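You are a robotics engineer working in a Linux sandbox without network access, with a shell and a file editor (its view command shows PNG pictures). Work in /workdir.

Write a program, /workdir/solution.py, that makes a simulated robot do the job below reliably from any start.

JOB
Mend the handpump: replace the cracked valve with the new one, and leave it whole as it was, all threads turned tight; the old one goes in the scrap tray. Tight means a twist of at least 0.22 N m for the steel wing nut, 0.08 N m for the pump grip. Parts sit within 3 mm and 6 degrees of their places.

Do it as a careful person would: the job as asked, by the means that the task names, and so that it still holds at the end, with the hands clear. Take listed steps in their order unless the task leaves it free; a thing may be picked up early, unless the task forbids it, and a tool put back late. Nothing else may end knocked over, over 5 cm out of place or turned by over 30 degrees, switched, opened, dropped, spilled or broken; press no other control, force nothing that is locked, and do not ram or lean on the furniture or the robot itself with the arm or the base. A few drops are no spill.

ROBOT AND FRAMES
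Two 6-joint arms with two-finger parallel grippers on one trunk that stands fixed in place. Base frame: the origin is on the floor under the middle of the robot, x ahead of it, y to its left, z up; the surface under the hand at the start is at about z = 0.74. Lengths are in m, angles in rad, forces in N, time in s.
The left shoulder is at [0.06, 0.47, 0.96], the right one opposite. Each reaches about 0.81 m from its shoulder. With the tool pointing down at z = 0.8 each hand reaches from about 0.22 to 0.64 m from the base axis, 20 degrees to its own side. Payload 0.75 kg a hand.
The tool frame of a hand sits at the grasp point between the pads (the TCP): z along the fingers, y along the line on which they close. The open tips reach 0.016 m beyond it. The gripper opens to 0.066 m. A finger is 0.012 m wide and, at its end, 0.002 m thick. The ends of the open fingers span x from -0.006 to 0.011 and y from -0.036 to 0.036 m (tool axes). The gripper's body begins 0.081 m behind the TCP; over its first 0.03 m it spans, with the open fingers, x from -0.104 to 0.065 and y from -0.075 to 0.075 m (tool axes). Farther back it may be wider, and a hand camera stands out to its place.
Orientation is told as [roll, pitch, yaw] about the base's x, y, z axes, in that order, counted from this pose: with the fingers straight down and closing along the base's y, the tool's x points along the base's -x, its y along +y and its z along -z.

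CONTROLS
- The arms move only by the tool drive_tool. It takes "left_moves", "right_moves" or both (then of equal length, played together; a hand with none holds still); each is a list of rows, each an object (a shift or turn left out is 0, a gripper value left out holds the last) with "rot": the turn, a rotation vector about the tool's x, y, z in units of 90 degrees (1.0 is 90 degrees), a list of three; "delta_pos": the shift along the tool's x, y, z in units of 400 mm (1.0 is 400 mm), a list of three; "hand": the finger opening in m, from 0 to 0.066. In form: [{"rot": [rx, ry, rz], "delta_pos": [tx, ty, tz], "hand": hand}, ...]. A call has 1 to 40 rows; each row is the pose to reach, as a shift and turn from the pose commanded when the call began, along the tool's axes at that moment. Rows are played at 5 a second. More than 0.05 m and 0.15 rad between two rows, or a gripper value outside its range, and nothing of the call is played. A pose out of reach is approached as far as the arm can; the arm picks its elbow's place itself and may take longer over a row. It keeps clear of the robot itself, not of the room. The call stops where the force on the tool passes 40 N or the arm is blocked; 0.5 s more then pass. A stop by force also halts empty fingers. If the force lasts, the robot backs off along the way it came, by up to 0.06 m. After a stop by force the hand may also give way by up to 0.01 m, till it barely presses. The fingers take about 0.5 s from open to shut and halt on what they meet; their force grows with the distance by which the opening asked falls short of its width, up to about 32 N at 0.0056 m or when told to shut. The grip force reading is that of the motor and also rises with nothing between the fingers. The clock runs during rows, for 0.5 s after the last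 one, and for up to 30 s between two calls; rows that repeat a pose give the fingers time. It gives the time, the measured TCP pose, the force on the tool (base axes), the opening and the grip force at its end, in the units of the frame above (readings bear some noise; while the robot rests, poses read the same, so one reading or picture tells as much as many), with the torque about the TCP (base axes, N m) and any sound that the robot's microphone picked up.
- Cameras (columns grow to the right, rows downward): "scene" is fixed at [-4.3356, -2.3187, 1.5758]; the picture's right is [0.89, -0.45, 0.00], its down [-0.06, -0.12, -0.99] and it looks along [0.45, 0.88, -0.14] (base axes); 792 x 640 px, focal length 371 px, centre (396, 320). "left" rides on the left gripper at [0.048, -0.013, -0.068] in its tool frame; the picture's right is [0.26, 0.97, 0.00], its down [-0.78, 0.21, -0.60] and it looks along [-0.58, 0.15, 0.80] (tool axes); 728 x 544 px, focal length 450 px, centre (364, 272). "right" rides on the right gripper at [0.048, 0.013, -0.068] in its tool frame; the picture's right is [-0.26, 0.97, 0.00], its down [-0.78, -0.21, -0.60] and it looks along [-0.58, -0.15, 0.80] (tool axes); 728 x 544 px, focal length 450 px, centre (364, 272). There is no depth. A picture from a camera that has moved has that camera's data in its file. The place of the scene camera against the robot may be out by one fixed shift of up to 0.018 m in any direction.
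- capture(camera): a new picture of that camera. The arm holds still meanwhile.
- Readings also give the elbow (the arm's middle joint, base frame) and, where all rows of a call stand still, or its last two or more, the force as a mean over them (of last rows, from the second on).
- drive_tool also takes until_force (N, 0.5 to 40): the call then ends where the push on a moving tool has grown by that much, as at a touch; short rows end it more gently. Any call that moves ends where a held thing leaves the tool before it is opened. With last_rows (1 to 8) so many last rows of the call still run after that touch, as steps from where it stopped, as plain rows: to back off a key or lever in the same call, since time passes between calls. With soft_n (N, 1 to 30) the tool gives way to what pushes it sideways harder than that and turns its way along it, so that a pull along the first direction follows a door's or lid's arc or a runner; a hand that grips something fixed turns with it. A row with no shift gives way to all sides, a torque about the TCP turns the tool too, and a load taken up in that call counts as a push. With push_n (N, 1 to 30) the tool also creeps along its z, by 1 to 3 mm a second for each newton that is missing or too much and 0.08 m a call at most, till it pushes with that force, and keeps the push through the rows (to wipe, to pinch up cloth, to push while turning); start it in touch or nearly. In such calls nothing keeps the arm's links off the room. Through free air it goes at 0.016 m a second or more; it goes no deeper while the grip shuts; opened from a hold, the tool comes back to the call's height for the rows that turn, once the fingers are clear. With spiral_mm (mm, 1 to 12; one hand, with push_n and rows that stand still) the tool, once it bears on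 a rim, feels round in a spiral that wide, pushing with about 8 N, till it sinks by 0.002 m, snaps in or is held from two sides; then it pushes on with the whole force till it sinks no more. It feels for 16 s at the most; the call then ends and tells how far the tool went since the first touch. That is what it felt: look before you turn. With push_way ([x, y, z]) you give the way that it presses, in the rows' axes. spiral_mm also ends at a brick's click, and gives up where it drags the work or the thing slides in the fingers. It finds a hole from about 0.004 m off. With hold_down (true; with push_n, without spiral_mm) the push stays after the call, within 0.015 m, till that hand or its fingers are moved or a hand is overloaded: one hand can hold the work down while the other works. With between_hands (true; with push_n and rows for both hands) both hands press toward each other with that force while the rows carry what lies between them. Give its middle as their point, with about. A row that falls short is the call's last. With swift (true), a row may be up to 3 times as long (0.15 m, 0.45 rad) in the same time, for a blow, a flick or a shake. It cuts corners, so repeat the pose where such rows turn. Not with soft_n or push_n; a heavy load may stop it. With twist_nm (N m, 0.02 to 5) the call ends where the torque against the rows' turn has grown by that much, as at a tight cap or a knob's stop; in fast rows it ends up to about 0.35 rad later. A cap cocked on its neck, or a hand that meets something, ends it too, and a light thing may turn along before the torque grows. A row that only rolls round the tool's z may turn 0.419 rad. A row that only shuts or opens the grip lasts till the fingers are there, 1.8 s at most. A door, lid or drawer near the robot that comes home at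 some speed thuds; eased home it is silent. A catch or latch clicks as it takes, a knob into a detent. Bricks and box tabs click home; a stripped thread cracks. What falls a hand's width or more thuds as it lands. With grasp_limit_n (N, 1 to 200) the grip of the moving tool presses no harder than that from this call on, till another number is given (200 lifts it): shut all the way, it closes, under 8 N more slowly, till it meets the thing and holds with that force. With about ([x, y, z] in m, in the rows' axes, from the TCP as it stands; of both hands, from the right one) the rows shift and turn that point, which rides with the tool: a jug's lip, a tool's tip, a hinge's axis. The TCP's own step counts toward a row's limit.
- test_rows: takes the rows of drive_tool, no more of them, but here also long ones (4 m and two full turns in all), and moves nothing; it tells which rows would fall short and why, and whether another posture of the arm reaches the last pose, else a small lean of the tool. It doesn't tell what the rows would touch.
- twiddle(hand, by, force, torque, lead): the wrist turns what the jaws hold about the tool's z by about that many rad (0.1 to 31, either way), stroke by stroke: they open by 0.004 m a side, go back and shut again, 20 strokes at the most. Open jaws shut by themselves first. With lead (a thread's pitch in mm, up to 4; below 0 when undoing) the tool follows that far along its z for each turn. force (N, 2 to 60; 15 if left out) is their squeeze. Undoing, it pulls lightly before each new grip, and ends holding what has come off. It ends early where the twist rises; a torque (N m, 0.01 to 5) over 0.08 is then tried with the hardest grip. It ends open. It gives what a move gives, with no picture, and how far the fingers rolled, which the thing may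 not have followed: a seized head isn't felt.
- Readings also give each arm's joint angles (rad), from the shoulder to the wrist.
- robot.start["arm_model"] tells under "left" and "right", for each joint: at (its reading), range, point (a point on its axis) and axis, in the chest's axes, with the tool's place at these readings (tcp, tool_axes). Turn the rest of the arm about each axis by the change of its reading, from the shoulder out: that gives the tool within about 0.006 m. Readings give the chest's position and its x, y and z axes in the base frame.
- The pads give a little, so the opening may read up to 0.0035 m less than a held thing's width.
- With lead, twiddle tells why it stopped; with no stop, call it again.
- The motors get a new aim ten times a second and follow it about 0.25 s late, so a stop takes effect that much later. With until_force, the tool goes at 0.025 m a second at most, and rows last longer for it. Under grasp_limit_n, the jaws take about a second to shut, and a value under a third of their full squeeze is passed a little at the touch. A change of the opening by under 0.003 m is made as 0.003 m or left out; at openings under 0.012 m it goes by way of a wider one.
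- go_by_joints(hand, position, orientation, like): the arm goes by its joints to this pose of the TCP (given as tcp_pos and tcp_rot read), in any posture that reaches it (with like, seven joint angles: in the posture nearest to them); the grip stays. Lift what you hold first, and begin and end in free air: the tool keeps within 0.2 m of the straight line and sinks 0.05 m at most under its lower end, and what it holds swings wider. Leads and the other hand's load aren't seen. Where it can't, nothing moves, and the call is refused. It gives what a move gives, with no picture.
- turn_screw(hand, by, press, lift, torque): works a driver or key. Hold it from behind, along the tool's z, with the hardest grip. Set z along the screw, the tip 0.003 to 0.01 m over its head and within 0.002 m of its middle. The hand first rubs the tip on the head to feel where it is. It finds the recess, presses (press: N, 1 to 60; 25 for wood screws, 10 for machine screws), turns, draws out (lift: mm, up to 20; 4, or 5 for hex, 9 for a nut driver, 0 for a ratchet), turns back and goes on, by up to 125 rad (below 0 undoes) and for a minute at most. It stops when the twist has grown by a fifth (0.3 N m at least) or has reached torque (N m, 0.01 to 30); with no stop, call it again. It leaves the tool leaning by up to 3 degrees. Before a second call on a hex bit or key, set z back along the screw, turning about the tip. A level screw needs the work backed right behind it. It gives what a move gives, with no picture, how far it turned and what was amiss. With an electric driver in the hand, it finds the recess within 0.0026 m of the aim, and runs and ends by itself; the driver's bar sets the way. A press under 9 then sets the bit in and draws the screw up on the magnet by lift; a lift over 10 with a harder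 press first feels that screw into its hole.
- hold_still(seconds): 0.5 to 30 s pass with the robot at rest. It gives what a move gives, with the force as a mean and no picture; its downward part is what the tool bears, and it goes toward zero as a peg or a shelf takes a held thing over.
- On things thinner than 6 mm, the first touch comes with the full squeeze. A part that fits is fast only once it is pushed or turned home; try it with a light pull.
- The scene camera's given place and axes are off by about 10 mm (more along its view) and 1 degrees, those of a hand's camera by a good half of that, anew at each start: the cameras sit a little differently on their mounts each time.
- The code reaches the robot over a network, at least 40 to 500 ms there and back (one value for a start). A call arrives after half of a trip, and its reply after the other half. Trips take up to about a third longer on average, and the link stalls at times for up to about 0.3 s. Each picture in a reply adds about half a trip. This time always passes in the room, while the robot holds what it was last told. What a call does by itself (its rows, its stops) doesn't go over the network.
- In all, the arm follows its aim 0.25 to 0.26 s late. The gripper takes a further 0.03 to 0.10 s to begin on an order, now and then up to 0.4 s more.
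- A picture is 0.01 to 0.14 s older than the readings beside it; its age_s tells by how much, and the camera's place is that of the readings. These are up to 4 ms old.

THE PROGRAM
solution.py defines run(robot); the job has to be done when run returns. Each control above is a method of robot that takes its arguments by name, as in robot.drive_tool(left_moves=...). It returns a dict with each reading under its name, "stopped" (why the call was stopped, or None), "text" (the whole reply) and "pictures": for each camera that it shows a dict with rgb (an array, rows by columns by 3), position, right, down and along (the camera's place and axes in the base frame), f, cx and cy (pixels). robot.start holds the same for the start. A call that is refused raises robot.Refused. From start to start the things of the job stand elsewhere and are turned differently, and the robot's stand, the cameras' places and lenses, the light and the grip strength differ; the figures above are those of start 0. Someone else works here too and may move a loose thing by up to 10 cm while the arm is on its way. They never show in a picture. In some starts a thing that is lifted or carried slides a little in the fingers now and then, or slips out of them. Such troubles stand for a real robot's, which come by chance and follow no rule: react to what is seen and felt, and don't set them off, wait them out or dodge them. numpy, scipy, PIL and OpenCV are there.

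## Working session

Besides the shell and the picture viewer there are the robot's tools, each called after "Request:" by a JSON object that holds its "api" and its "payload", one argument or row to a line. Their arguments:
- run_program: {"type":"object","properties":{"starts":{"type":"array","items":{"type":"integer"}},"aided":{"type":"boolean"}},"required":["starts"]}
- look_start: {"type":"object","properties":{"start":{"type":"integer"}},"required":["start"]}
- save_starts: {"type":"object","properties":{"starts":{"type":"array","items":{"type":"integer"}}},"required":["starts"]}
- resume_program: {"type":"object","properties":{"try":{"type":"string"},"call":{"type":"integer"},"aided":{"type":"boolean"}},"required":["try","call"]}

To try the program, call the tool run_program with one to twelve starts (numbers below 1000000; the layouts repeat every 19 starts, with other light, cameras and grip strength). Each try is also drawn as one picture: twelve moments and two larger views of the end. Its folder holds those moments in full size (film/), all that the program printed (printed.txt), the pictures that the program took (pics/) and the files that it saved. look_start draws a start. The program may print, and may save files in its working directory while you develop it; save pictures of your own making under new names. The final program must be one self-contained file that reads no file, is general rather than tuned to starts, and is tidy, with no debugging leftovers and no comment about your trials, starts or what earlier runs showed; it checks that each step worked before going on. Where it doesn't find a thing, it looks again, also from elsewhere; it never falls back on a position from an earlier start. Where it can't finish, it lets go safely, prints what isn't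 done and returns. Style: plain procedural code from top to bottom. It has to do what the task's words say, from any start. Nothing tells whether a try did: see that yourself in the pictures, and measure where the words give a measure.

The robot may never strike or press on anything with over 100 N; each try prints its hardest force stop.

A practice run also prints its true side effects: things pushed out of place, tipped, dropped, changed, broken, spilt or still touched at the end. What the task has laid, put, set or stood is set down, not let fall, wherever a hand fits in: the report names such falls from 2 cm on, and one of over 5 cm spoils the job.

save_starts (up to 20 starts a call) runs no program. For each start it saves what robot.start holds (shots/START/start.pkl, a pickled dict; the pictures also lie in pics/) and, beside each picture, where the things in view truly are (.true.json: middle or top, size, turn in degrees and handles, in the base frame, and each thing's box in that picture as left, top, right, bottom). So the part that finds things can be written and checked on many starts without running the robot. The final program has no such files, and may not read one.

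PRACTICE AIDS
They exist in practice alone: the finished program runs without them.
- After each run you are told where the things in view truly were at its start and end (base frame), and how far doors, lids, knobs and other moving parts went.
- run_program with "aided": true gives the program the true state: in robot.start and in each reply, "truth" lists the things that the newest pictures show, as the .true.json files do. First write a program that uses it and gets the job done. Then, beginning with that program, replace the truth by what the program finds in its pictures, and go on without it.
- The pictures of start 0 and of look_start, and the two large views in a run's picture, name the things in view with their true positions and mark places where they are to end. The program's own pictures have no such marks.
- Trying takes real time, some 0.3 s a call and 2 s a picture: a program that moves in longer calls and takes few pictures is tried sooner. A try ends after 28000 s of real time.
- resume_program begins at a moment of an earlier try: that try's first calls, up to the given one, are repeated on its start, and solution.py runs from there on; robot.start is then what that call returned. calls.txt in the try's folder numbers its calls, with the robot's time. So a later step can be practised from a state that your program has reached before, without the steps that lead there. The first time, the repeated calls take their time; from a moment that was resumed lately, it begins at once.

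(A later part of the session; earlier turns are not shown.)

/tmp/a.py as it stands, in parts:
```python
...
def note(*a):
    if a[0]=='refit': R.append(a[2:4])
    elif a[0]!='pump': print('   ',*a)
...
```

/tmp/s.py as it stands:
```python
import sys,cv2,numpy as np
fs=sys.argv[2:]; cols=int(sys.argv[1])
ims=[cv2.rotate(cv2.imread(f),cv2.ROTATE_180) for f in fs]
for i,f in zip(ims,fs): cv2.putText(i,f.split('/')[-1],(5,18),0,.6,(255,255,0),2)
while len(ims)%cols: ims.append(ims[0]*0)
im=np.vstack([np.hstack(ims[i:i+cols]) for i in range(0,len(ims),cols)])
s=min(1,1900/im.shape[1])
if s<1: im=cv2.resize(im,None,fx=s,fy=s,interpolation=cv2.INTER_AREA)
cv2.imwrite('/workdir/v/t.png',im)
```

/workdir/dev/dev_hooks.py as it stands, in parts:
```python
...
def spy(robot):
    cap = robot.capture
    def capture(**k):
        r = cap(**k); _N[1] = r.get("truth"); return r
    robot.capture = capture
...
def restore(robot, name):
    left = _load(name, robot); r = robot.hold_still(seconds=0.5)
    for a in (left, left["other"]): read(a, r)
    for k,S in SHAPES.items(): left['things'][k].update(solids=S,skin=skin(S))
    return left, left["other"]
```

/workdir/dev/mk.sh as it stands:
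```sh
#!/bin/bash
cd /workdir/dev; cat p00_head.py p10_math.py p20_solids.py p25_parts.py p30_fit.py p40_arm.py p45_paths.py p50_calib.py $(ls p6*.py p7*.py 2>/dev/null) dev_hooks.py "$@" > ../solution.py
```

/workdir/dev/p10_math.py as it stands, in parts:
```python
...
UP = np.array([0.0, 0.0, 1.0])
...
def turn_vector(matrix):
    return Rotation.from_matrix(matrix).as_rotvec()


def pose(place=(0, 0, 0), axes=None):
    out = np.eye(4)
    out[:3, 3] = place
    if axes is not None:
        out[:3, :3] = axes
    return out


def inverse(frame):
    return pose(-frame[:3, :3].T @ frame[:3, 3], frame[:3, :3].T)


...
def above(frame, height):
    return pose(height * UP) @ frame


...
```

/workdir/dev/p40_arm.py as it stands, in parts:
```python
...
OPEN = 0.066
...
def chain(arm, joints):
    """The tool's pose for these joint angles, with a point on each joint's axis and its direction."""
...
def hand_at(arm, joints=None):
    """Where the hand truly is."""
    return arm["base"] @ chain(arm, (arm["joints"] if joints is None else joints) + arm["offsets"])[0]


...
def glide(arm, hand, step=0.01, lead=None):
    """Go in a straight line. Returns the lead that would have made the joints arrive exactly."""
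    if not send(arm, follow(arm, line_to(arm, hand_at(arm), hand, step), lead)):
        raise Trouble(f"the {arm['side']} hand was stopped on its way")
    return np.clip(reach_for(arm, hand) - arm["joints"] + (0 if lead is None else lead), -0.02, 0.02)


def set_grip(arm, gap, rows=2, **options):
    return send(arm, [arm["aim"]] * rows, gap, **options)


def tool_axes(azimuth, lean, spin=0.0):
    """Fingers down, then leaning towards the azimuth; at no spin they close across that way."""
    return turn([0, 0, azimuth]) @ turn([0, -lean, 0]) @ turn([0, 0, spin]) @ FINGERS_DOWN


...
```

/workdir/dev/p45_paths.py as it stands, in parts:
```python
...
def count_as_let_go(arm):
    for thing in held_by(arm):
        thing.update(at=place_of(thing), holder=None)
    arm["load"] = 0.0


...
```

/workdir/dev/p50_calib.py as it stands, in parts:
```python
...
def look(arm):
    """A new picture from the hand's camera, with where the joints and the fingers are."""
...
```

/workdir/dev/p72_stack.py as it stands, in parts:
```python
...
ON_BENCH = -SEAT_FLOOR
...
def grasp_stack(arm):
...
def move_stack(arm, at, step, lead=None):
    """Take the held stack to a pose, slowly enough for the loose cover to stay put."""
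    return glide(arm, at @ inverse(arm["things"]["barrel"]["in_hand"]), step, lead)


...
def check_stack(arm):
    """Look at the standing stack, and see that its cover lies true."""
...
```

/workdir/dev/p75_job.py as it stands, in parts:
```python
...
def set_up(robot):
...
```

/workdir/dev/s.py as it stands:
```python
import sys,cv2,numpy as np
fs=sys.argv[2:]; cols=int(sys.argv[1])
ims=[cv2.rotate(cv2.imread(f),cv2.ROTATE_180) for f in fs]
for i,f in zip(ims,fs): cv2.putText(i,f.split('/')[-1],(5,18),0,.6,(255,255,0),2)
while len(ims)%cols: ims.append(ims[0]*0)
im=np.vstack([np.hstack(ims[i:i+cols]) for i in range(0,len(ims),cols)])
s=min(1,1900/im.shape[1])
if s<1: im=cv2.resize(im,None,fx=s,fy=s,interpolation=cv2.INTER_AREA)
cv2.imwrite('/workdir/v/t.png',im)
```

```bash
cd /workdir/dev; cat > x9.py <<'EOF'
SIDE_GRASP = pose([0, 0, 0.081], tool_axes(np.radians(-80), np.radians(74))) @ pose([0, 0, -0.010])
def brief(L):
    r=L['robot'].capture(camera='left')
    note('   force',L['reply']['left_finger_force'],[(t['name'][5:],t['centre'],t['tilt']) for t in r['truth'] if t['name'].startswith(('pump','spout'))])
def run(robot):
    spy(robot)
    if robot.start['time_s']<500:
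        L,R=restore(robot,'/workdir/runs/026_start2/state03.pkl')
        grasp_stack(L); brief(L); look(L)
        move_stack(L, pose(0.06 * UP), 0.005); brief(L); look(L)
        move_stack(L, pose(0.17 * UP), 0.008); brief(L); look(L)
    else:
        L,R=restore(robot,'/workdir/runs/026_start3/state08.pkl')
        check_stack(L); park=L['things']['barrel']['at']; grasp_stack(L); brief(L); look(L)
        move_stack(L, above(park, 0.06), 0.005); brief(L); look(L)
        move_stack(L, above(park, 0.17 - ON_BENCH), 0.01); brief(L); look(L)
        move_stack(L, pose(0.17 * UP), 0.005); brief(L); look(L)
EOF
./mk.sh x9.py; cat inhand.py; cat ../runs/026_start*/printed.txt | head -80
```

```text
import re,sys,glob
for d in sys.argv[1:]:
    L=open(d+'/log.txt').read().split('\n'); print('==',d)
    gap=None; t=0; t0=None; side=None; last={}
    for i,l in enumerate(L):
        m=re.match(r'   \. (.) t=(\S+) n=(\d+) p=\[(.*?)\] gap=(\S+)',l)
        if m:
            side,t,gap=m[1],float(m[2]),float(m[5])
            if side in last and abs(last[side]-gap)>1.5 and m[3]=='2' and gap<last[side]: t0=t
            last[side]=gap
        m=re.match(r'      TRUTH (steel wing nut|valve cage|cracked valve|new valve|pump barrel) \[(.*?)\] yaw (\S+) tilt (\d+)',l)
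        if m and int(m[4])>=3: print(f'   t={t} held since {t0} gap={gap}',l.strip()[6:])
the cage is not where it was
put back the cage   take(arm, name, leans)
    ~~~~^^^^^^^^^^^^^^^^^^
  File "solution.py", line 1338, in take
    go(arm, way[1][1])
    ~~^^^^^^^^^^^^^^^^
  File "solution.py", line 909, in go
    raise Trouble(f"the {arm['side']} arm was stopped on its way")
<run_path>.Trouble: the left arm was stopped on its way

real 860 cpu 93
the old valve is not seen in the tray
real 1944 cpu 169
the old valve is not where it was
real 2042 cpu 182
the fingers missed the old valve
the old valve is not where it was
the right hand has lost what it held
the right nut is not where it was
real 2234 cpu 261
the cage is not where it was
take out the cage ke_out
    for _ in attempts(arm, name):
             ~~~~~~~~^^^^^^^^^^^
  File "solution.py", line 1837, in attempts
    find(arm, name)
    ~~~~^^^^^^^^^^^
  File "solution.py", line 1247, in find
    raise Trouble(f"the {name} is not to be found")
<run_path>.Trouble: the cage is not to be found

real 983 cpu 144
the fingers missed the old valve
put back barrel, head and cover          ~~~~^^^
  File "solution.py", line 1945, in close_pump
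    put_back_stack(arm)
    ~~~~~~~~~~~~~~^^^^^
  File "solution.py", line 1815, in put_back_stack
    raise Trouble("the pump's upper part does not go down the rods")
<run_path>.Trouble: the pump's upper part does not go down the rods

real 1325 cpu 134
the old valve is not where it was
the old valve is not where it was
the old valve is not where it was
the old valve is not where it was
the fingers missed the old valve
real 2068 cpu 206
the fingers missed the old valve
the right nut does not sit as it should
screw on the right wing nut n
    for _ in attempts(arm, name):
             ~~~~~~~~^^^^^^^^^^^
  File "solution.py", line 1837, in attempts
    find(arm, name)
    ~~~~^^^^^^^^^^^
  File "solution.py", line 1247, in find
    raise Trouble(f"the {name} is not to be found")
<run_path>.Trouble: the right nut is not to be found

real 2135 cpu 509
the fingers missed the new valve
real 2094 cpu 177
the fingers missed the old valve
the old valve is not where it was
real 1936 cpu 205
```

Request:
{"api": "resume_program", "payload": {
  "try": "026_start2",
  "call": 119,
  "aided": true
}}

```text
start 2: the program ran to its end; ended at 381 s after 13 calls; force stops 0; side effects: lp barrel is still touched; picture: runs/029_start2/film.png
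truly, at the start (base frame, m): new valve middle [0.299, 0.103, 0.751], turned 49.0 degrees; pump barrel middle [0.49, 0.2, 0.82], turned -90.0 degrees; spout head middle [0.467, 0.2, 0.875], turned -90.0 degrees; pump cover middle [0.49, 0.2, 0.903], turned -90.0 degrees; steel wing nut middle [0.49, 0.26, 0.913], turned -90.0 degrees; pump grip middle [0.49, 0.2, 0.948], turned -90.0 degrees; scrap top [0.505, -0.087, 0.744], turned 25.0 degrees; scrap tray middle [0.505, -0.087, 0.755], turned 25.0 degrees
truly, at the end (base frame, m): pump barrel middle [0.489, 0.2, 0.988], turned -90.0 degrees; spout head middle [0.466, 0.2, 1.044], turned -90.0 degrees; pump cover middle [0.489, 0.2, 1.072], turned -90.0 degrees; leaflet middle [0.814, 0.365, 0.873], turned -103.0 degrees; crusher crank middle [0.539, -0.612, 0.773], turned -2.0 degrees
```

Request:
{"api": "resume_program", "payload": {
  "try": "026_start3",
  "call": 215,
  "aided": true
}}

```text
start 3: the program ran to its end; ended at 617 s after 19 calls; force stops 0; side effects: lp barrel is still touched; picture: runs/030_start3/film.png
truly, at the start (base frame, m): new valve middle [0.365, 0.164, 0.751], turned -94.0 degrees; pump barrel middle [0.49, 0.15, 0.82], turned -90.0 degrees; spout head middle [0.467, 0.15, 0.875], turned -90.0 degrees; pump cover middle [0.49, 0.15, 0.903], turned -90.0 degrees; steel wing nut middle [0.49, 0.21, 0.913], turned -90.0 degrees; pump grip middle [0.49, 0.15, 0.948], turned -90.0 degrees; scrap top [0.63, -0.15, 0.744], turned -90.0 degrees
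truly, at the end (base frame, m): pump barrel middle [0.488, 0.151, 0.986], turned -90.0 degrees; spout head middle [0.465, 0.15, 1.041], turned -90.0 degrees; scrap top [0.63, -0.15, 0.744], turned -90.0 degrees; leaflet middle [0.794, 0.358, 0.873], turned -78.0 degrees; scrap tray middle [0.63, -0.15, 0.755], turned -90.0 degrees
```

```bash
cd /workdir/runs; grep -v "TRUTH\|leg\|refit" 029_start2/log.txt | cut -c1-260 | tail -12; echo; grep -v "TRUTH\|leg\|refit" 030_start3/log.txt | cut -c1-260 | tail -14; ls 029_start2/pics 030_start3/pics | grep png | tr '\n' ' '; cd 030_start3/pics; python /workdir/dev/s.py 2 $(ls *.png | tail -8 | awk 'NR%2==0')
```

```text
   . l t=365.8 n=26 p=[-23.21 128.04  98.29] gap=66.0 F=[-2.2 -0.2  1.5] T=[ 0.04  0.01 -0.02] lag=[-0.25 -0.5  -0.71  0.5   0.53 -0.12]  
   . l t=367.9 n=7 p=[-10.98  59.45  84.93] gap=66.0 F=[-2.1  0.4  1.9] T=[-0.03  0.   -0.08] lag=[ 0.42 -0.61 -0.71  0.46  0.08  0.46]  
   . l t=371.0 n=12 p=[-0.79  7.13 83.86] gap=66.0 F=[-2.5  1.5  1.3] T=[-0.04 -0.06 -0.08] lag=[ 0.15 -0.84 -0.4   0.22  0.06  0.45]  
   . l t=372.3 n=2 p=[-0.64  6.98 83.75] gap=56.7 F=[-2.5  1.2  1.6] T=[-0.01 -0.1   0.  ] lag=[ 0.14 -0.88 -0.34  0.22  0.05  0.36]  
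   force 28.6 [('barrel', [0.491, 0.2, 0.82], 0), (' head', [0.467, 0.2, 0.876], 0), ('cover', [0.49, 0.2, 0.904], 0)]
picture 1 left t=372.3
   . l t=376.2 n=13 p=[ -2.63   5.45 144.03] gap=56.7 F=[  3.1  -0.2 -10.4] T=[-0.03  0.   -0.01] lag=[ 0.16 -3.2  -0.34  0.84  0.36  0.6 ]  
   force 29.0 [('barrel', [0.488, 0.199, 0.88], 0), (' head', [0.465, 0.199, 0.935], 0), ('cover', [0.488, 0.199, 0.963], 0)]
picture 2 left t=376.2
   . l t=380.5 n=15 p=[ -2.2    7.1  252.44] gap=56.7 F=[  0.3  -1.4 -10.4] T=[ 0.   -0.05  0.03] lag=[-0.35 -2.92 -1.8   0.79  0.62  0.53]  
   force 28.9 [('barrel', [0.489, 0.2, 0.988], 0), (' head', [0.466, 0.2, 1.044], 0), ('cover', [0.489, 0.2, 1.072], 0)]
picture 3 left t=380.5

   . l t=596.5 n=11 p=[ -3.2  239.76  47.39] gap=66.0 F=[ 2.6  2.2 -2.8] T=[-0.05  0.06 -0.08] lag=[ 0.26 -2.    0.18  0.19  0.16 -0.2 ]  
   . l t=598.2 n=2 p=[ -2.96 239.65  47.65] gap=56.9 F=[ 0.7 -0.1  0.5] T=[-0.15 -0.01  0.02] lag=[ 0.23 -1.93  0.14  0.13  0.23 -0.22]  
   force 31.5 [('barrel', [0.488, 0.381, 0.785], 0), (' head', [0.465, 0.381, 0.841], 0)]
picture 2 left t=598.2
   . l t=601.6 n=13 p=[ -2.17 238.99 107.26] gap=56.6 F=[ 3.9  0.7 -9.9] T=[ 0.15 -0.01  0.1 ] lag=[ 0.17 -3.02 -0.01  0.47  1.17  0.46]  
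   force 31.6 [('barrel', [0.489, 0.38, 0.842], 0), (' head', [0.466, 0.38, 0.897], 0)]
picture 3 left t=601.6
   . l t=605.7 n=16 p=[ -4.02 238.78 251.44] gap=56.6 F=[  0.6  -0.9 -10.6] T=[ 0.07 -0.03  0.1 ] lag=[-0.42 -2.69 -1.52  0.94  1.01  0.59]  
   force 31.9 [('barrel', [0.487, 0.38, 0.986], 0), (' head', [0.464, 0.38, 1.041], 0)]
picture 4 left t=605.7
   . l t=614.6 n=40 p=[ -3.65  28.82 250.51] gap=56.6 F=[-4.   1.  -7.6] T=[ 0.08 -0.04 -0.11] lag=[ 0.33 -1.25 -1.73  1.24  0.33  0.52]  
   . l t=616.6 n=7 p=[ -2.84   9.18 251.25] gap=56.6 F=[-4.8  2.2 -7.2] T=[ 0.06 -0.01 -0.12] lag=[ 0.31 -1.27 -1.38  1.8   0.38  0.  ]  
   force 31.5 [('barrel', [0.488, 0.151, 0.986], 1), (' head', [0.465, 0.15, 1.041], 1)]
picture 5 left t=616.6
153_left.png 159_left.png 161_left.png 163_left.png 164_left.png 166_left.png 167_left.png 259_left.png 262_left.png 267_left.png 268_left.png 270_left.png 271_left.png 273_left.png 274_left.png 278_left.png 279_left.png 
```

View /workdir/v/t.png

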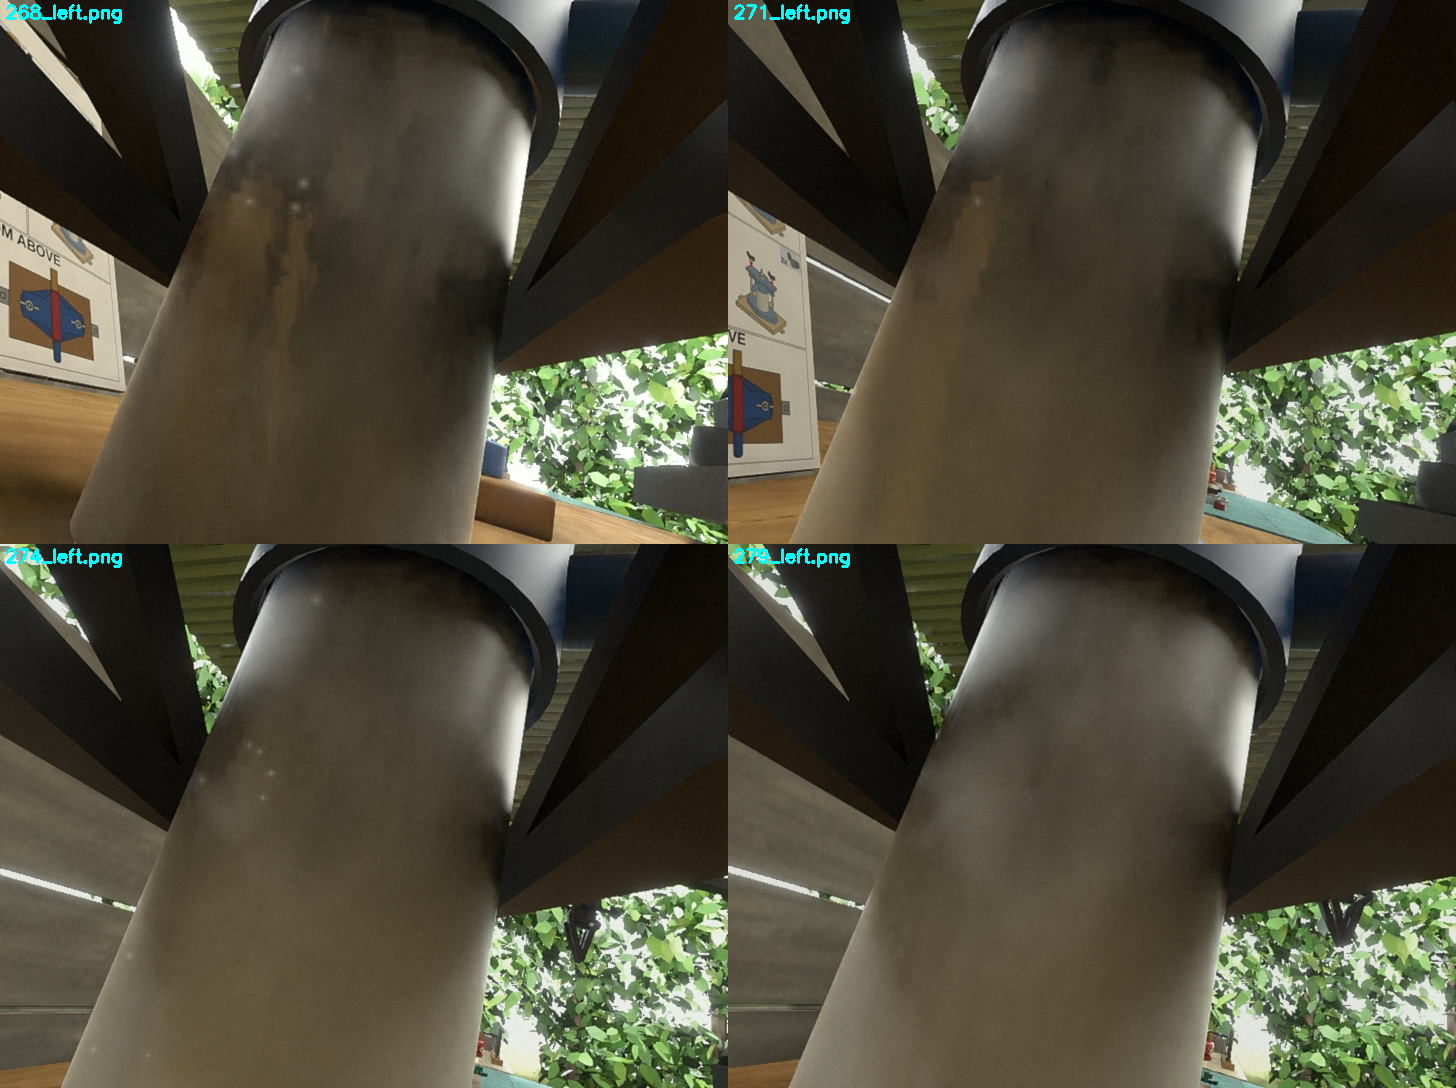

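```bash
cd /workdir/dev; cat > x9.py <<'EOF'
SIDE_GRASP = pose([0, 0, 0.081], tool_axes(np.radians(-80), np.radians(74))) @ pose([0, 0, -0.010])
def brief(L,tag):
    r=L['robot'].capture(camera='left')
    T={t['name']:t for t in r['truth']}
    b=T.get('pump barrel'); h=T.get('spout head')
    note('BRIEF',tag,L['reply']['time_s'],'gap',round(L['gap']*1000,1),'slide',b and round((hand_at(L)[2,3]-(b['centre'][2]-.74)-.0038)*1000,1),b and (b['centre'],b['tilt']),h and h['tilt'])
    return b
def run(robot):
    spy(robot)
    if robot.start['time_s']<500:
        L,R=restore(robot,'/workdir/runs/026_start2/state03.pkl'); top=.04
    else:
        L,R=restore(robot,'/workdir/runs/026_start3/state08.pkl'); check_stack(L); top=.08
    park=L['things']['barrel']['at']; grasp_stack(L)
    hand=park@SIDE_GRASP
    for k in range(24):
        glide(L,above(hand,top),.005); b=brief(L,f'{k} up')
        s=hand_at(L)[2,3]-(b['centre'][2]-.74)-.0038
        glide(L,above(hand,max(s,0)+.004),.005); brief(L,f'{k} down')
        L['load']=0; glide(L,above(hand,max(s,0)),.002); count_as_let_go(L); set_grip(L,OPEN); glide(L,hand,.004)
        set_grip(L,0); L['load']=1
EOF
./mk.sh x9.py
```

```text
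(no output)
```

Request:
{"api": "resume_program", "payload": {
  "try": "026_start2",
  "call": 119,
  "aided": true
}}

```text
start 2: the program ran to its end; ended at 640 s after 197 calls; force stops 0; side effects: lp barrel is still touched; picture: runs/031_start2/film.png
truly, at the start (base frame, m): new valve middle [0.299, 0.103, 0.751], turned 49.0 degrees; pump barrel middle [0.49, 0.2, 0.82], turned -90.0 degrees; spout head middle [0.467, 0.2, 0.875], turned -90.0 degrees; pump cover middle [0.49, 0.2, 0.903], turned -90.0 degrees; steel wing nut middle [0.49, 0.26, 0.913], turned -90.0 degrees; pump grip middle [0.49, 0.2, 0.948], turned -90.0 degrees; scrap top [0.505, -0.087, 0.744], turned 25.0 degrees; scrap tray middle [0.505, -0.087, 0.755], turned 25.0 degrees
truly, at the end (base frame, m): pump barrel middle [0.491, 0.2, 0.82], turned -90.0 degrees; spout head middle [0.468, 0.2, 0.876], turned -90.0 degrees; scrap tray middle [0.505, -0.087, 0.755], turned 25.0 degrees; leaflet middle [0.814, 0.365, 0.873], turned -103.0 degrees; crusher crank middle [0.539, -0.612, 0.773], turned -2.0 degrees
```

Request:
{"api": "resume_program", "payload": {
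  "try": "026_start3",
  "call": 215,
  "aided": true
}}

```text
start 3: the program ran to its end; ended at 918 s after 199 calls; force stops 0; side effects: lp barrel is still touched; picture: runs/032_start3/film.png
truly, at the start (base frame, m): new valve middle [0.365, 0.164, 0.751], turned -94.0 degrees; pump barrel middle [0.49, 0.15, 0.82], turned -90.0 degrees; spout head middle [0.467, 0.15, 0.875], turned -90.0 degrees; pump cover middle [0.49, 0.15, 0.903], turned -90.0 degrees; steel wing nut middle [0.49, 0.21, 0.913], turned -90.0 degrees; pump grip middle [0.49, 0.15, 0.948], turned -90.0 degrees; scrap top [0.63, -0.15, 0.744], turned -90.0 degrees
truly, at the end (base frame, m): pump barrel middle [0.487, 0.384, 0.785], turned -92.0 degrees; spout head middle [0.463, 0.384, 0.841], turned -91.0 degrees; scrap top [0.63, -0.15, 0.744], turned -90.0 degrees; leaflet middle [0.794, 0.358, 0.873], turned -78.0 degrees
```

```bash
cd /workdir/runs; grep BRIEF 031_start2/log.txt | grep -v down; grep BRIEF 032_start3/log.txt | grep -v down;  grep -h BRIEF 031_start2/log.txt 032_start3/log.txt | grep down | awk '{printf "%s ", $8}'
```

```text
BRIEF 0 up 375.8 gap 56.7 slide 1.3 ([0.489, 0.201, 0.858], 0) 0
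BRIEF 1 up 387.0 gap 56.7 slide -0.7 ([0.489, 0.2, 0.861], 0) 0
BRIEF 2 up 398.3 gap 56.7 slide 1.0 ([0.49, 0.2, 0.859], 0) 0
BRIEF 3 up 409.1 gap 56.7 slide -2.7 ([0.489, 0.201, 0.863], 1) 1
BRIEF 4 up 420.1 gap 56.7 slide -0.3 ([0.489, 0.2, 0.86], 0) 0
BRIEF 5 up 431.3 gap 56.7 slide -1.6 ([0.489, 0.2, 0.862], 0) 0
BRIEF 6 up 442.4 gap 56.7 slide -0.0 ([0.489, 0.201, 0.86], 0) 0
BRIEF 7 up 453.3 gap 56.7 slide -0.4 ([0.489, 0.201, 0.86], 0) 0
BRIEF 8 up 464.2 gap 56.7 slide 1.1 ([0.489, 0.201, 0.86], 0) 0
BRIEF 9 up 475.6 gap 57.0 slide -0.4 ([0.489, 0.201, 0.859], 0) 0
BRIEF 10 up 486.2 gap 56.7 slide -1.6 ([0.49, 0.201, 0.861], 1) 1
BRIEF 11 up 497.8 gap 56.7 slide -0.6 ([0.489, 0.201, 0.86], 0) 0
BRIEF 12 up 508.9 gap 56.7 slide -0.7 ([0.49, 0.201, 0.862], 1) 1
BRIEF 13 up 519.8 gap 56.7 slide 0.4 ([0.489, 0.201, 0.86], 1) 1
BRIEF 14 up 530.7 gap 56.7 slide -2.3 ([0.489, 0.2, 0.863], 0) 0
BRIEF 15 up 541.6 gap 56.7 slide -1.6 ([0.489, 0.199, 0.862], 1) 1
BRIEF 16 up 552.3 gap 56.7 slide 0.4 ([0.489, 0.201, 0.859], 0) 0
BRIEF 17 up 563.3 gap 56.7 slide -0.6 ([0.49, 0.2, 0.861], 1) 1
BRIEF 18 up 574.8 gap 56.7 slide -0.6 ([0.489, 0.2, 0.862], 0) 0
BRIEF 19 up 586.0 gap 56.7 slide -0.8 ([0.489, 0.2, 0.863], 0) 0
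BRIEF 20 up 597.7 gap 56.7 slide -0.8 ([0.489, 0.2, 0.861], 0) 0
BRIEF 21 up 608.7 gap 56.7 slide -1.1 ([0.489, 0.201, 0.861], 0) 0
BRIEF 22 up 619.7 gap 56.7 slide -0.6 ([0.489, 0.201, 0.861], 0) 0
BRIEF 23 up 631.0 gap 56.7 slide -1.2 ([0.49, 0.201, 0.862], 1) 1
BRIEF 0 up 605.1 gap 56.9 slide -0.7 ([0.488, 0.38, 0.865], 0) 0
BRIEF 1 up 618.6 gap 56.9 slide -1.8 ([0.487, 0.38, 0.866], 1) 1
BRIEF 2 up 631.6 gap 56.9 slide -1.2 ([0.488, 0.381, 0.866], 1) 1
BRIEF 3 up 645.9 gap 56.9 slide -1.6 ([0.489, 0.382, 0.866], 1) 1
BRIEF 4 up 659.6 gap 56.9 slide -2.0 ([0.489, 0.381, 0.867], 1) 1
BRIEF 5 up 672.6 gap 56.9 slide -0.1 ([0.489, 0.381, 0.864], 0) 0
BRIEF 6 up 686.1 gap 56.9 slide -1.0 ([0.489, 0.381, 0.866], 1) 1
BRIEF 7 up 699.2 gap 56.9 slide -0.7 ([0.489, 0.382, 0.865], 0) 0
BRIEF 8 up 712.5 gap 56.9 slide -0.5 ([0.489, 0.381, 0.865], 0) 0
BRIEF 9 up 725.4 gap 56.9 slide -1.6 ([0.489, 0.382, 0.866], 1) 1
BRIEF 10 up 738.5 gap 56.9 slide -0.8 ([0.488, 0.381, 0.865], 1) 1
BRIEF 11 up 752.1 gap 56.6 slide 2.2 ([0.488, 0.383, 0.862], 1) 1
BRIEF 12 up 764.8 gap 56.6 slide -1.2 ([0.488, 0.382, 0.865], 0) 0
BRIEF 13 up 777.8 gap 56.6 slide -0.9 ([0.488, 0.383, 0.865], 0) 0
BRIEF 14 up 790.5 gap 56.6 slide -0.6 ([0.488, 0.383, 0.865], 1) 1
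BRIEF 15 up 803.3 gap 56.6 slide -1.8 ([0.488, 0.384, 0.866], 1) 1
BRIEF 16 up 816.3 gap 56.6 slide -0.6 ([0.488, 0.383, 0.865], 1) 1
BRIEF 17 up 829.2 gap 56.6 slide -2.3 ([0.488, 0.384, 0.866], 1) 1
BRIEF 18 up 842.4 gap 56.6 slide -1.9 ([0.488, 0.384, 0.866], 0) 0
BRIEF 19 up 855.3 gap 56.6 slide -2.1 ([0.487, 0.383, 0.867], 1) 1
BRIEF 20 up 868.8 gap 56.6 slide -0.2 ([0.488, 0.384, 0.864], 0) 0
BRIEF 21 up 882.2 gap 56.6 slide -1.3 ([0.488, 0.385, 0.866], 1) 1
BRIEF 22 up 895.7 gap 56.6 slide -2.0 ([0.487, 0.384, 0.866], 1) 1
BRIEF 23 up 909.1 gap 56.6 slide -1.6 ([0.489, 0.385, 0.866], 1) 1
1.4 -0.5 1.1 -2.7 -0.2 -0.9 -0.3 -0.4 1.2 -0.5 -1.8 0.0 -0.7 0.2 -2.6 -1.9 -0.2 -0.7 -0.7 -1.0 -0.9 -0.4 -0.9 -0.9 -0.8 -1.8 5.7 -1.5 -1.7 -0.4 -0.7 -0.9 -1.6 -1.6 -0.8 2.0 -1.4 -0.4 -0.7 -1.4 -0.7 -2.1 -2.5 -2.1 -0.9 -1.0 -1.8 -2.1 
```

```bash
cd /workdir/runs; grep -n "checkpoint" 026_start0/log.txt; tail -42 026_start0/log.txt | cut -c1-330
```

```text
329:===== checkpoint 1 t=113.1
420:===== checkpoint 2 t=225.6
512:===== checkpoint 3 t=341.7
530:===== checkpoint 4 t=388.9
568:===== checkpoint 5 t=419.8
669:===== checkpoint 6 t=484.7
711:===== checkpoint 7 t=515.6
741:    note('#####',title); step(L); checkpoint(L,k+1)
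      TRUTH new valve [0.49, 0.1, 0.787] yaw -37.0 tilt 0 [0.775, 0.798]
      TRUTH valve cage [0.214, 0.074, 0.754] yaw -98.0 tilt 0 [0.74, 0.769]
      TRUTH pump barrel [0.489, 0.33, 0.785] yaw -90.0 tilt 0 [0.74, 0.83]
      TRUTH cracked valve [0.631, -0.198, 0.755] yaw -139.0 tilt 0 [0.744, 0.767]
refit cage 0.01 2 0.13 [-189.65   20.59    0.  ] yaw -9.5 moved [-0.01  0.06  0.  ] [ 0.  0. -0.]
likely []
   leg [-0.19  0.02  0.08] 0.0
   . l t=524.5 n=5 p=[-247.93   59.4   183.36] gap=65.5 F=[ 2.2 -3.1 -0.4] T=[ 0.   -0.05 -0.08] lag=[ 0.16 -1.97  0.59  0.1  -0.23  0.27]  
picture 47 left t=524.5
      TRUTH new valve [0.49, 0.1, 0.787] yaw -37.0 tilt 0 [0.775, 0.798]
      TRUTH valve cage [0.214, 0.074, 0.754] yaw -98.0 tilt 0 [0.74, 0.769]
      TRUTH pump barrel [0.489, 0.33, 0.785] yaw -90.0 tilt 0 [0.74, 0.83]
      TRUTH steel wing nut [0.302, 0.199, 0.751] yaw -51.0 tilt 0 [0.74, 0.762]
      TRUTH steel wing nut [0.302, 0.267, 0.751] yaw -171.0 tilt 0 [0.74, 0.762]
      TRUTH cracked valve [0.631, -0.198, 0.755] yaw -139.0 tilt 0 [0.744, 0.767]
refit cage 0.01 1 0.13 [-189.34   21.33   -0.  ] yaw -9.5 moved [ 0.3   0.79 -0.  ] [ 0. -0.  0.]
likely [(0.58, array([-0.28, -0.02])), (0.32, array([-0.33, -0.02])), (0.3, array([-0.21,  0.19])), (0.26, array([-0.05,  0.15]))]
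refit cage 0.81 60 0.06 [-277.17  -26.33   -0.04] yaw -9.1 moved [-1.54 -3.88 -0.04] [-0.   -0.02  0.48]
   leg [-0.25  0.06  0.18] 0.0
   . l t=528.0 n=5 p=[-270.42  -16.9    97.89] gap=61.6 F=[-1.1  3.3  0.5] T=[ 0.    0.05 -0.02] lag=[ 1.56  2.33 -0.93 -0.27 -4.52  1.51]  ["left hand out of reach, approached as far as the arm can: row 4 (row 4: the arm would meet the robot's body; short by 0.005 m and 0.0 rad)"]
   leg [-0.27 -0.02  0.1 ] 0.0
   . l t=529.7 n=1 p=[-268.94  -20.47   98.03] gap=61.6 F=[0.6 0.3 1.8] T=[ 0.08  0.04 -0.04] lag=[ 1.56  2.33 -0.89 -0.23 -3.5   1.47]  ["left hand out of reach, approached as far as the arm can: row 1 (row 1: the arm would meet the robot's body; short by 0.022 m and 0.017 rad)"]
Traceback (most recent call last):
  File "solution.py", line 2044, in run
    note('#####',title); step(L); checkpoint(L,k+1)
                         ~~~~^^^
  File "solution.py", line 1968, in <lambda>
    ("put back the cage", lambda arm: put_in(arm, "cage")),
                                      ~~~~~~^^^^^^^^^^^^^
  File "solution.py", line 1881, in put_in
    fetch(arm, name, place)
    ~~~~~^^^^^^^^^^^^^^^^^^
  File "solution.py", line 1470, in fetch
    take(arm, name, leans)
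    ~~~~^^^^^^^^^^^^^^^^^^
  File "solution.py", line 1338, in take
    go(arm, way[1][1])
    ~~^^^^^^^^^^^^^^^^
  File "solution.py", line 909, in go
    raise Trouble(f"the {arm['side']} arm was stopped on its way")
<run_path>.Trouble: the left arm was stopped on its way
```

```bash
cd /workdir; cat dev/vis.py; cat dev/x7.py; cat dev/s.py; ls runs/026_start0/pics | tail -5
```

```text
import json,os,glob
here=os.path.dirname(os.path.abspath(__file__))
for f in ['p00_head.py','p10_math.py','p20_solids.py','p25_parts.py','p30_fit.py','p40_arm.py','p45_paths.py','p50_calib.py']+sorted(os.path.basename(f) for f in glob.glob(here+'/p[67]*.py')):
    exec(compile(open(os.path.join(here,f)).read(),f,'exec'))
np.set_printoptions(precision=4, suppress=True, linewidth=170)
def loadpic(path):
    c=json.load(open(path.replace('.png','.json'))); c['rgb']=cv2.imread(path)[...,::-1].copy()
    v=prepare(c); v['raw']=c['rgb']
    A=np.array([c['right'],c['down'],c['along']]).T
    u,_,w=np.linalg.svd(A)
    return v,pose(c['position'],u@w)
def overlay(view,solids,camera,scale=1,reach=3,crop=None,im=None):
    pts,px,n,a,b=visible_edges(view,solids,camera,4)
    off,clear=search_edges(view,px,n,a,b,reach)
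    if im is None: im=cv2.resize(view['raw'][...,::-1],None,fx=scale,fy=scale,interpolation=cv2.INTER_CUBIC)
    for p,o,c in zip(px,off,clear):
        col=(0,255,0) if c>0 and abs(o)<1 else (0,255,255) if c>0 else (255,0,255)
        cv2.circle(im,tuple(int(x) for x in np.round(((p+.5)*scale-.5)*16)),14,col,-1,cv2.LINE_AA,4)
    return im
def sheet(ims,cols,path='/workdir/v/t.png',rot=True,scale=1):
    ims=[cv2.rotate(i,cv2.ROTATE_180) if rot else i for i in ims]
    if scale!=1: ims=[cv2.resize(i,None,fx=scale,fy=scale,interpolation=cv2.INTER_AREA if scale<1 else cv2.INTER_CUBIC) for i in ims]
    while len(ims)%cols: ims.append(ims[0]*0)
    cv2.imwrite(path,np.vstack([np.hstack(ims[i:i+cols]) for i in range(0,len(ims),cols)]))
import pickle,glob
def _load(name):
    class U(pickle.Unpickler):
        def persistent_load(self,k): return None
    a=U(open(name,'rb')).load()
    for t in a.get('things',{}).values():
        if isinstance(t,dict) and t.get('skin',0) is None: t['skin']=_skin(t['solids'])
    if isinstance(a.get('things',{}).get('base'),dict): fresh(a['things'])
    return a
def fresh(T):
    for k,S in SHAPES.items(): T[k]['solids']=S
_sk={}
def _skin(s):
    k=pickle.dumps(s)
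    if k not in _sk: _sk[k]=skin(s)
    return _sk[k]
def runviews(run):
    """views of a run: dict n -> (view, arm dict, camera in pump frame)"""
    d='/workdir/runs/'+run
    pk=sorted(glob.glob(d+'/view*.pkl')); out={}
    arms=[_load(p) for p in pk]
    pics=sorted(glob.glob(d+'/pics/*_left.png')+glob.glob(d+'/pics/*_right.png'),key=lambda f:int(os.path.basename(f).split('_')[0]))[-len(pk):]
    for i,(a,f) in enumerate(zip(arms,pics)):
        out[i+1]=(f,a)
    return out
def rv(run,n,_c={}):
    if run not in _c: _c[run]=runviews(run)
    f,a=_c[run][n]; v,_=loadpic(f); v.update(joints=a['joints'],gap=a['gap'],file=f,camera=hand_at(a)@a['mount'])
    return v,a,hand_at(a)@a['mount']
def note(*a): pass
def trace(*a): pass
def keep(*a): pass
def creep(L,name,axes,most):
    T=L['things']
    for k in range(6):
        if stroke(L,name,axes,-1.7,.06,twist_nm=.1)<-1.5: continue
        r0=L['joints'][5]; ok=False
        while L['aim'][5]>-3.0:
            send(L,[rolled(L['aim'],L['aim'][5]-.03)]*2)
            note('TWIST',name,np.degrees(L['aim'][5]).round(2),np.degrees(L['joints'][5]).round(2),round(twist_of(L),3),L['gap'],L['reply']['left_finger_force'])
            if twist_of(L)>most or 'crack' in L['reply']['text']: ok=True; break
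        T[name]['at']=T[name]['at']@spun(L['joints'][5]-r0)
        if ok: break
    check_nut(L,name,axes)
def run(robot):
    import traceback
    spy(robot)
    t0=time.time()
    try:
        L=set_up(robot)
        for k,(title,step) in enumerate(STEPS):
            note('#####',title); step(L); checkpoint(L,k+1)
        A={n:fork_axes(L,n) for n in NUTS}
        for most in (.15,.28,.45):
            for name in list(NUTS)[::-1]:
                check_nut(L,name,A[name])
                creep(L,name,A[name],most)
            checkpoint(L,int(most*100))
        creep(L,'left nut',A['left nut'],2.2)
    except Exception:
        note(traceback.format_exc()); print(title, traceback.format_exc()[-300:])
    print('real',round(time.time()-t0),'cpu',round(time.process_time()))
import sys,cv2,numpy as np
fs=sys.argv[2:]; cols=int(sys.argv[1])
ims=[cv2.rotate(cv2.imread(f),cv2.ROTATE_180) for f in fs]
for i,f in zip(ims,fs): cv2.putText(i,f.split('/')[-1],(5,18),0,.6,(255,255,0),2)
while len(ims)%cols: ims.append(ims[0]*0)
im=np.vstack([np.hstack(ims[i:i+cols]) for i in range(0,len(ims),cols)])
s=min(1,1900/im.shape[1])
if s<1: im=cv2.resize(im,None,fx=s,fy=s,interpolation=cv2.INTER_AREA)
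cv2.imwrite('/workdir/v/t.png',im)
230_left.png
232_left.json
232_left.png
234_left.json
234_left.png
```

```bash
cd /workdir; cat dev/body0.py | head -40; cd runs/026_start0/pics; python /workdir/dev/s.py 2 230_left.png 232_left.png 234_left.png $(ls *right.png | head -2 | tail -1)
```

```text
from vis import *
import pickle,glob
run='/workdir/runs/014_start4/'
BODY=[((-0.022,-0.075,-0.104),(0.022,0.075,-0.081)),((-0.104,-0.022,-0.125),(-0.055,0.022,-0.085)),((0.04,-0.026,-0.085),(0.065,-0.002,-0.064)),((-0.025,-0.02,-0.2),(0.025,0.02,-0.1))]
ims=[]
for n,f in ((1,'010_right.png'),(2,'013_right.png')):
    v,cam=loadpic(run+'pics/'+f)
    L=pickle.load(open(run+f'L{n}.pkl','rb'))
    H=hand_at(L)
    sol=moved(fingers(.04),H)
    # manual registration by the fingertips
    tips=apply(H,[(.003,-.021,FINGER_END),(.003,.021,FINGER_END)])
    print(project(v,cam,tips))
    m,share,count,_=fit(v,sol,cam,cam[:3,3],[.1]*3+[.003]*3,reaches=(50,30,16,8,4,3))
    print(share,count)
    cam=inverse(m)@cam
    S=2.2
    im=cv2.resize(v['raw'][...,::-1],None,fx=S,fy=S,interpolation=cv2.INTER_CUBIC)
    im=(255*(im/255.)**.6).astype(np.uint8)
    for s in moved([block(a,b,'black') for a,b in BODY]+fingers(.04),H):
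        p,_=outline_points(s,cam[:3,3],.0015)
        for q in project(v,cam,p): cv2.circle(im,tuple(int(x) for x in q*S),1,(0,255,0),-1)
    ims.append(im[250:1100,350:1250])
sheet(ims,2)
```

View /workdir/v/t.png

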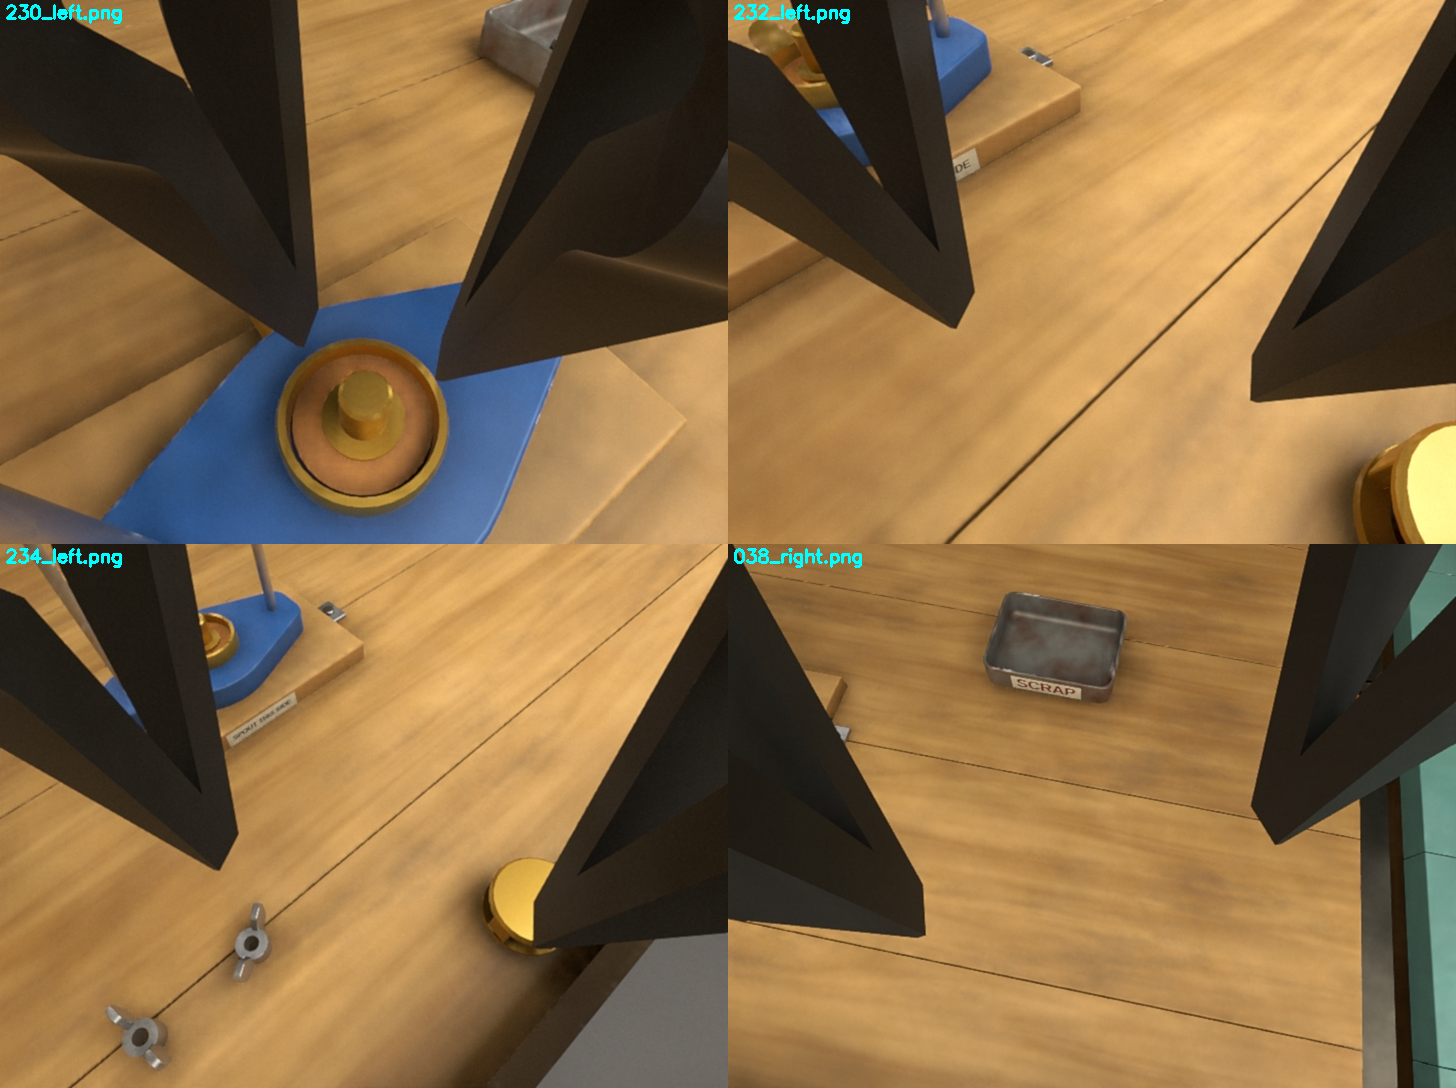

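```bash
cd /workdir/dev; cat > x9.py <<'EOF'
def run(robot):
    L=set_up(robot)
    start=inverse(chain(L,L['aim'])[0])
    def rows(P,gap):
        return [dict(delta_pos=((start@p)[:3,3]/.4).tolist(),rot=(turn_vector((start@p)[:3,:3])/(np.pi/2)).tolist(),hand=gap) for p in P]
    import re
    for az,lean,spin,gap in ((0,0,0,.01),(0,0,0,.062),(-90,0,0,.01),(-90,0,0,.062),(-150,30,0,.062),(-90,30,0,.028)):
      for y in (0.1,0.25,-0.0):
        for z in (.76,.80,.84,.88,.92):
            A=tool_axes(np.radians(az),np.radians(lean),spin)
            xs=np.arange(.30,.10,-.01)
            P=[pose([.32,.3,1.0],A),pose([.32,y,z],A)]+[pose([x,y,z],A) for x in xs]
            try:
                t=robot.test_rows(left_moves=rows(P,gap))['text']
            except Exception as e: t=str(e)
            m=re.search(r'row (\d+): ([^;)]*)',t)
            note(az,lean,gap,y,z,(round(xs[int(m[1])-3],2) if int(m[1])>2 else m[1],m[2]) if m else t[:200])
EOF
./mk.sh x9.py
```

```text
(no output)
```

Request:
{"api": "run_program", "payload": {
  "starts": [0],
  "aided": true
}}

```text
start 0: the program ran to its end; ended at 16 s after 92 calls; force stops 0; side effects: none; picture: runs/033_start0/film.png
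truly, at the start (base frame, m): new valve middle [0.357, -0.06, 0.751], turned -46.0 degrees; pump barrel middle [0.49, 0.1, 0.82], turned -90.0 degrees; pump cover middle [0.49, 0.1, 0.903], turned -90.0 degrees; steel wing nut middle [0.49, 0.04, 0.913], turned -90.0 degrees; scrap top [0.63, -0.2, 0.744], turned -90.0 degrees
truly, at the end (base frame, m): new valve middle [0.357, -0.06, 0.751], turned -46.0 degrees; pump barrel middle [0.49, 0.1, 0.82], turned -90.0 degrees; pump cover middle [0.49, 0.1, 0.903], turned -90.0 degrees; steel wing nut middle [0.49, 0.04, 0.913], turned -90.0 degrees; scrap top [0.63, -0.2, 0.744], turned -90.0 degrees
```

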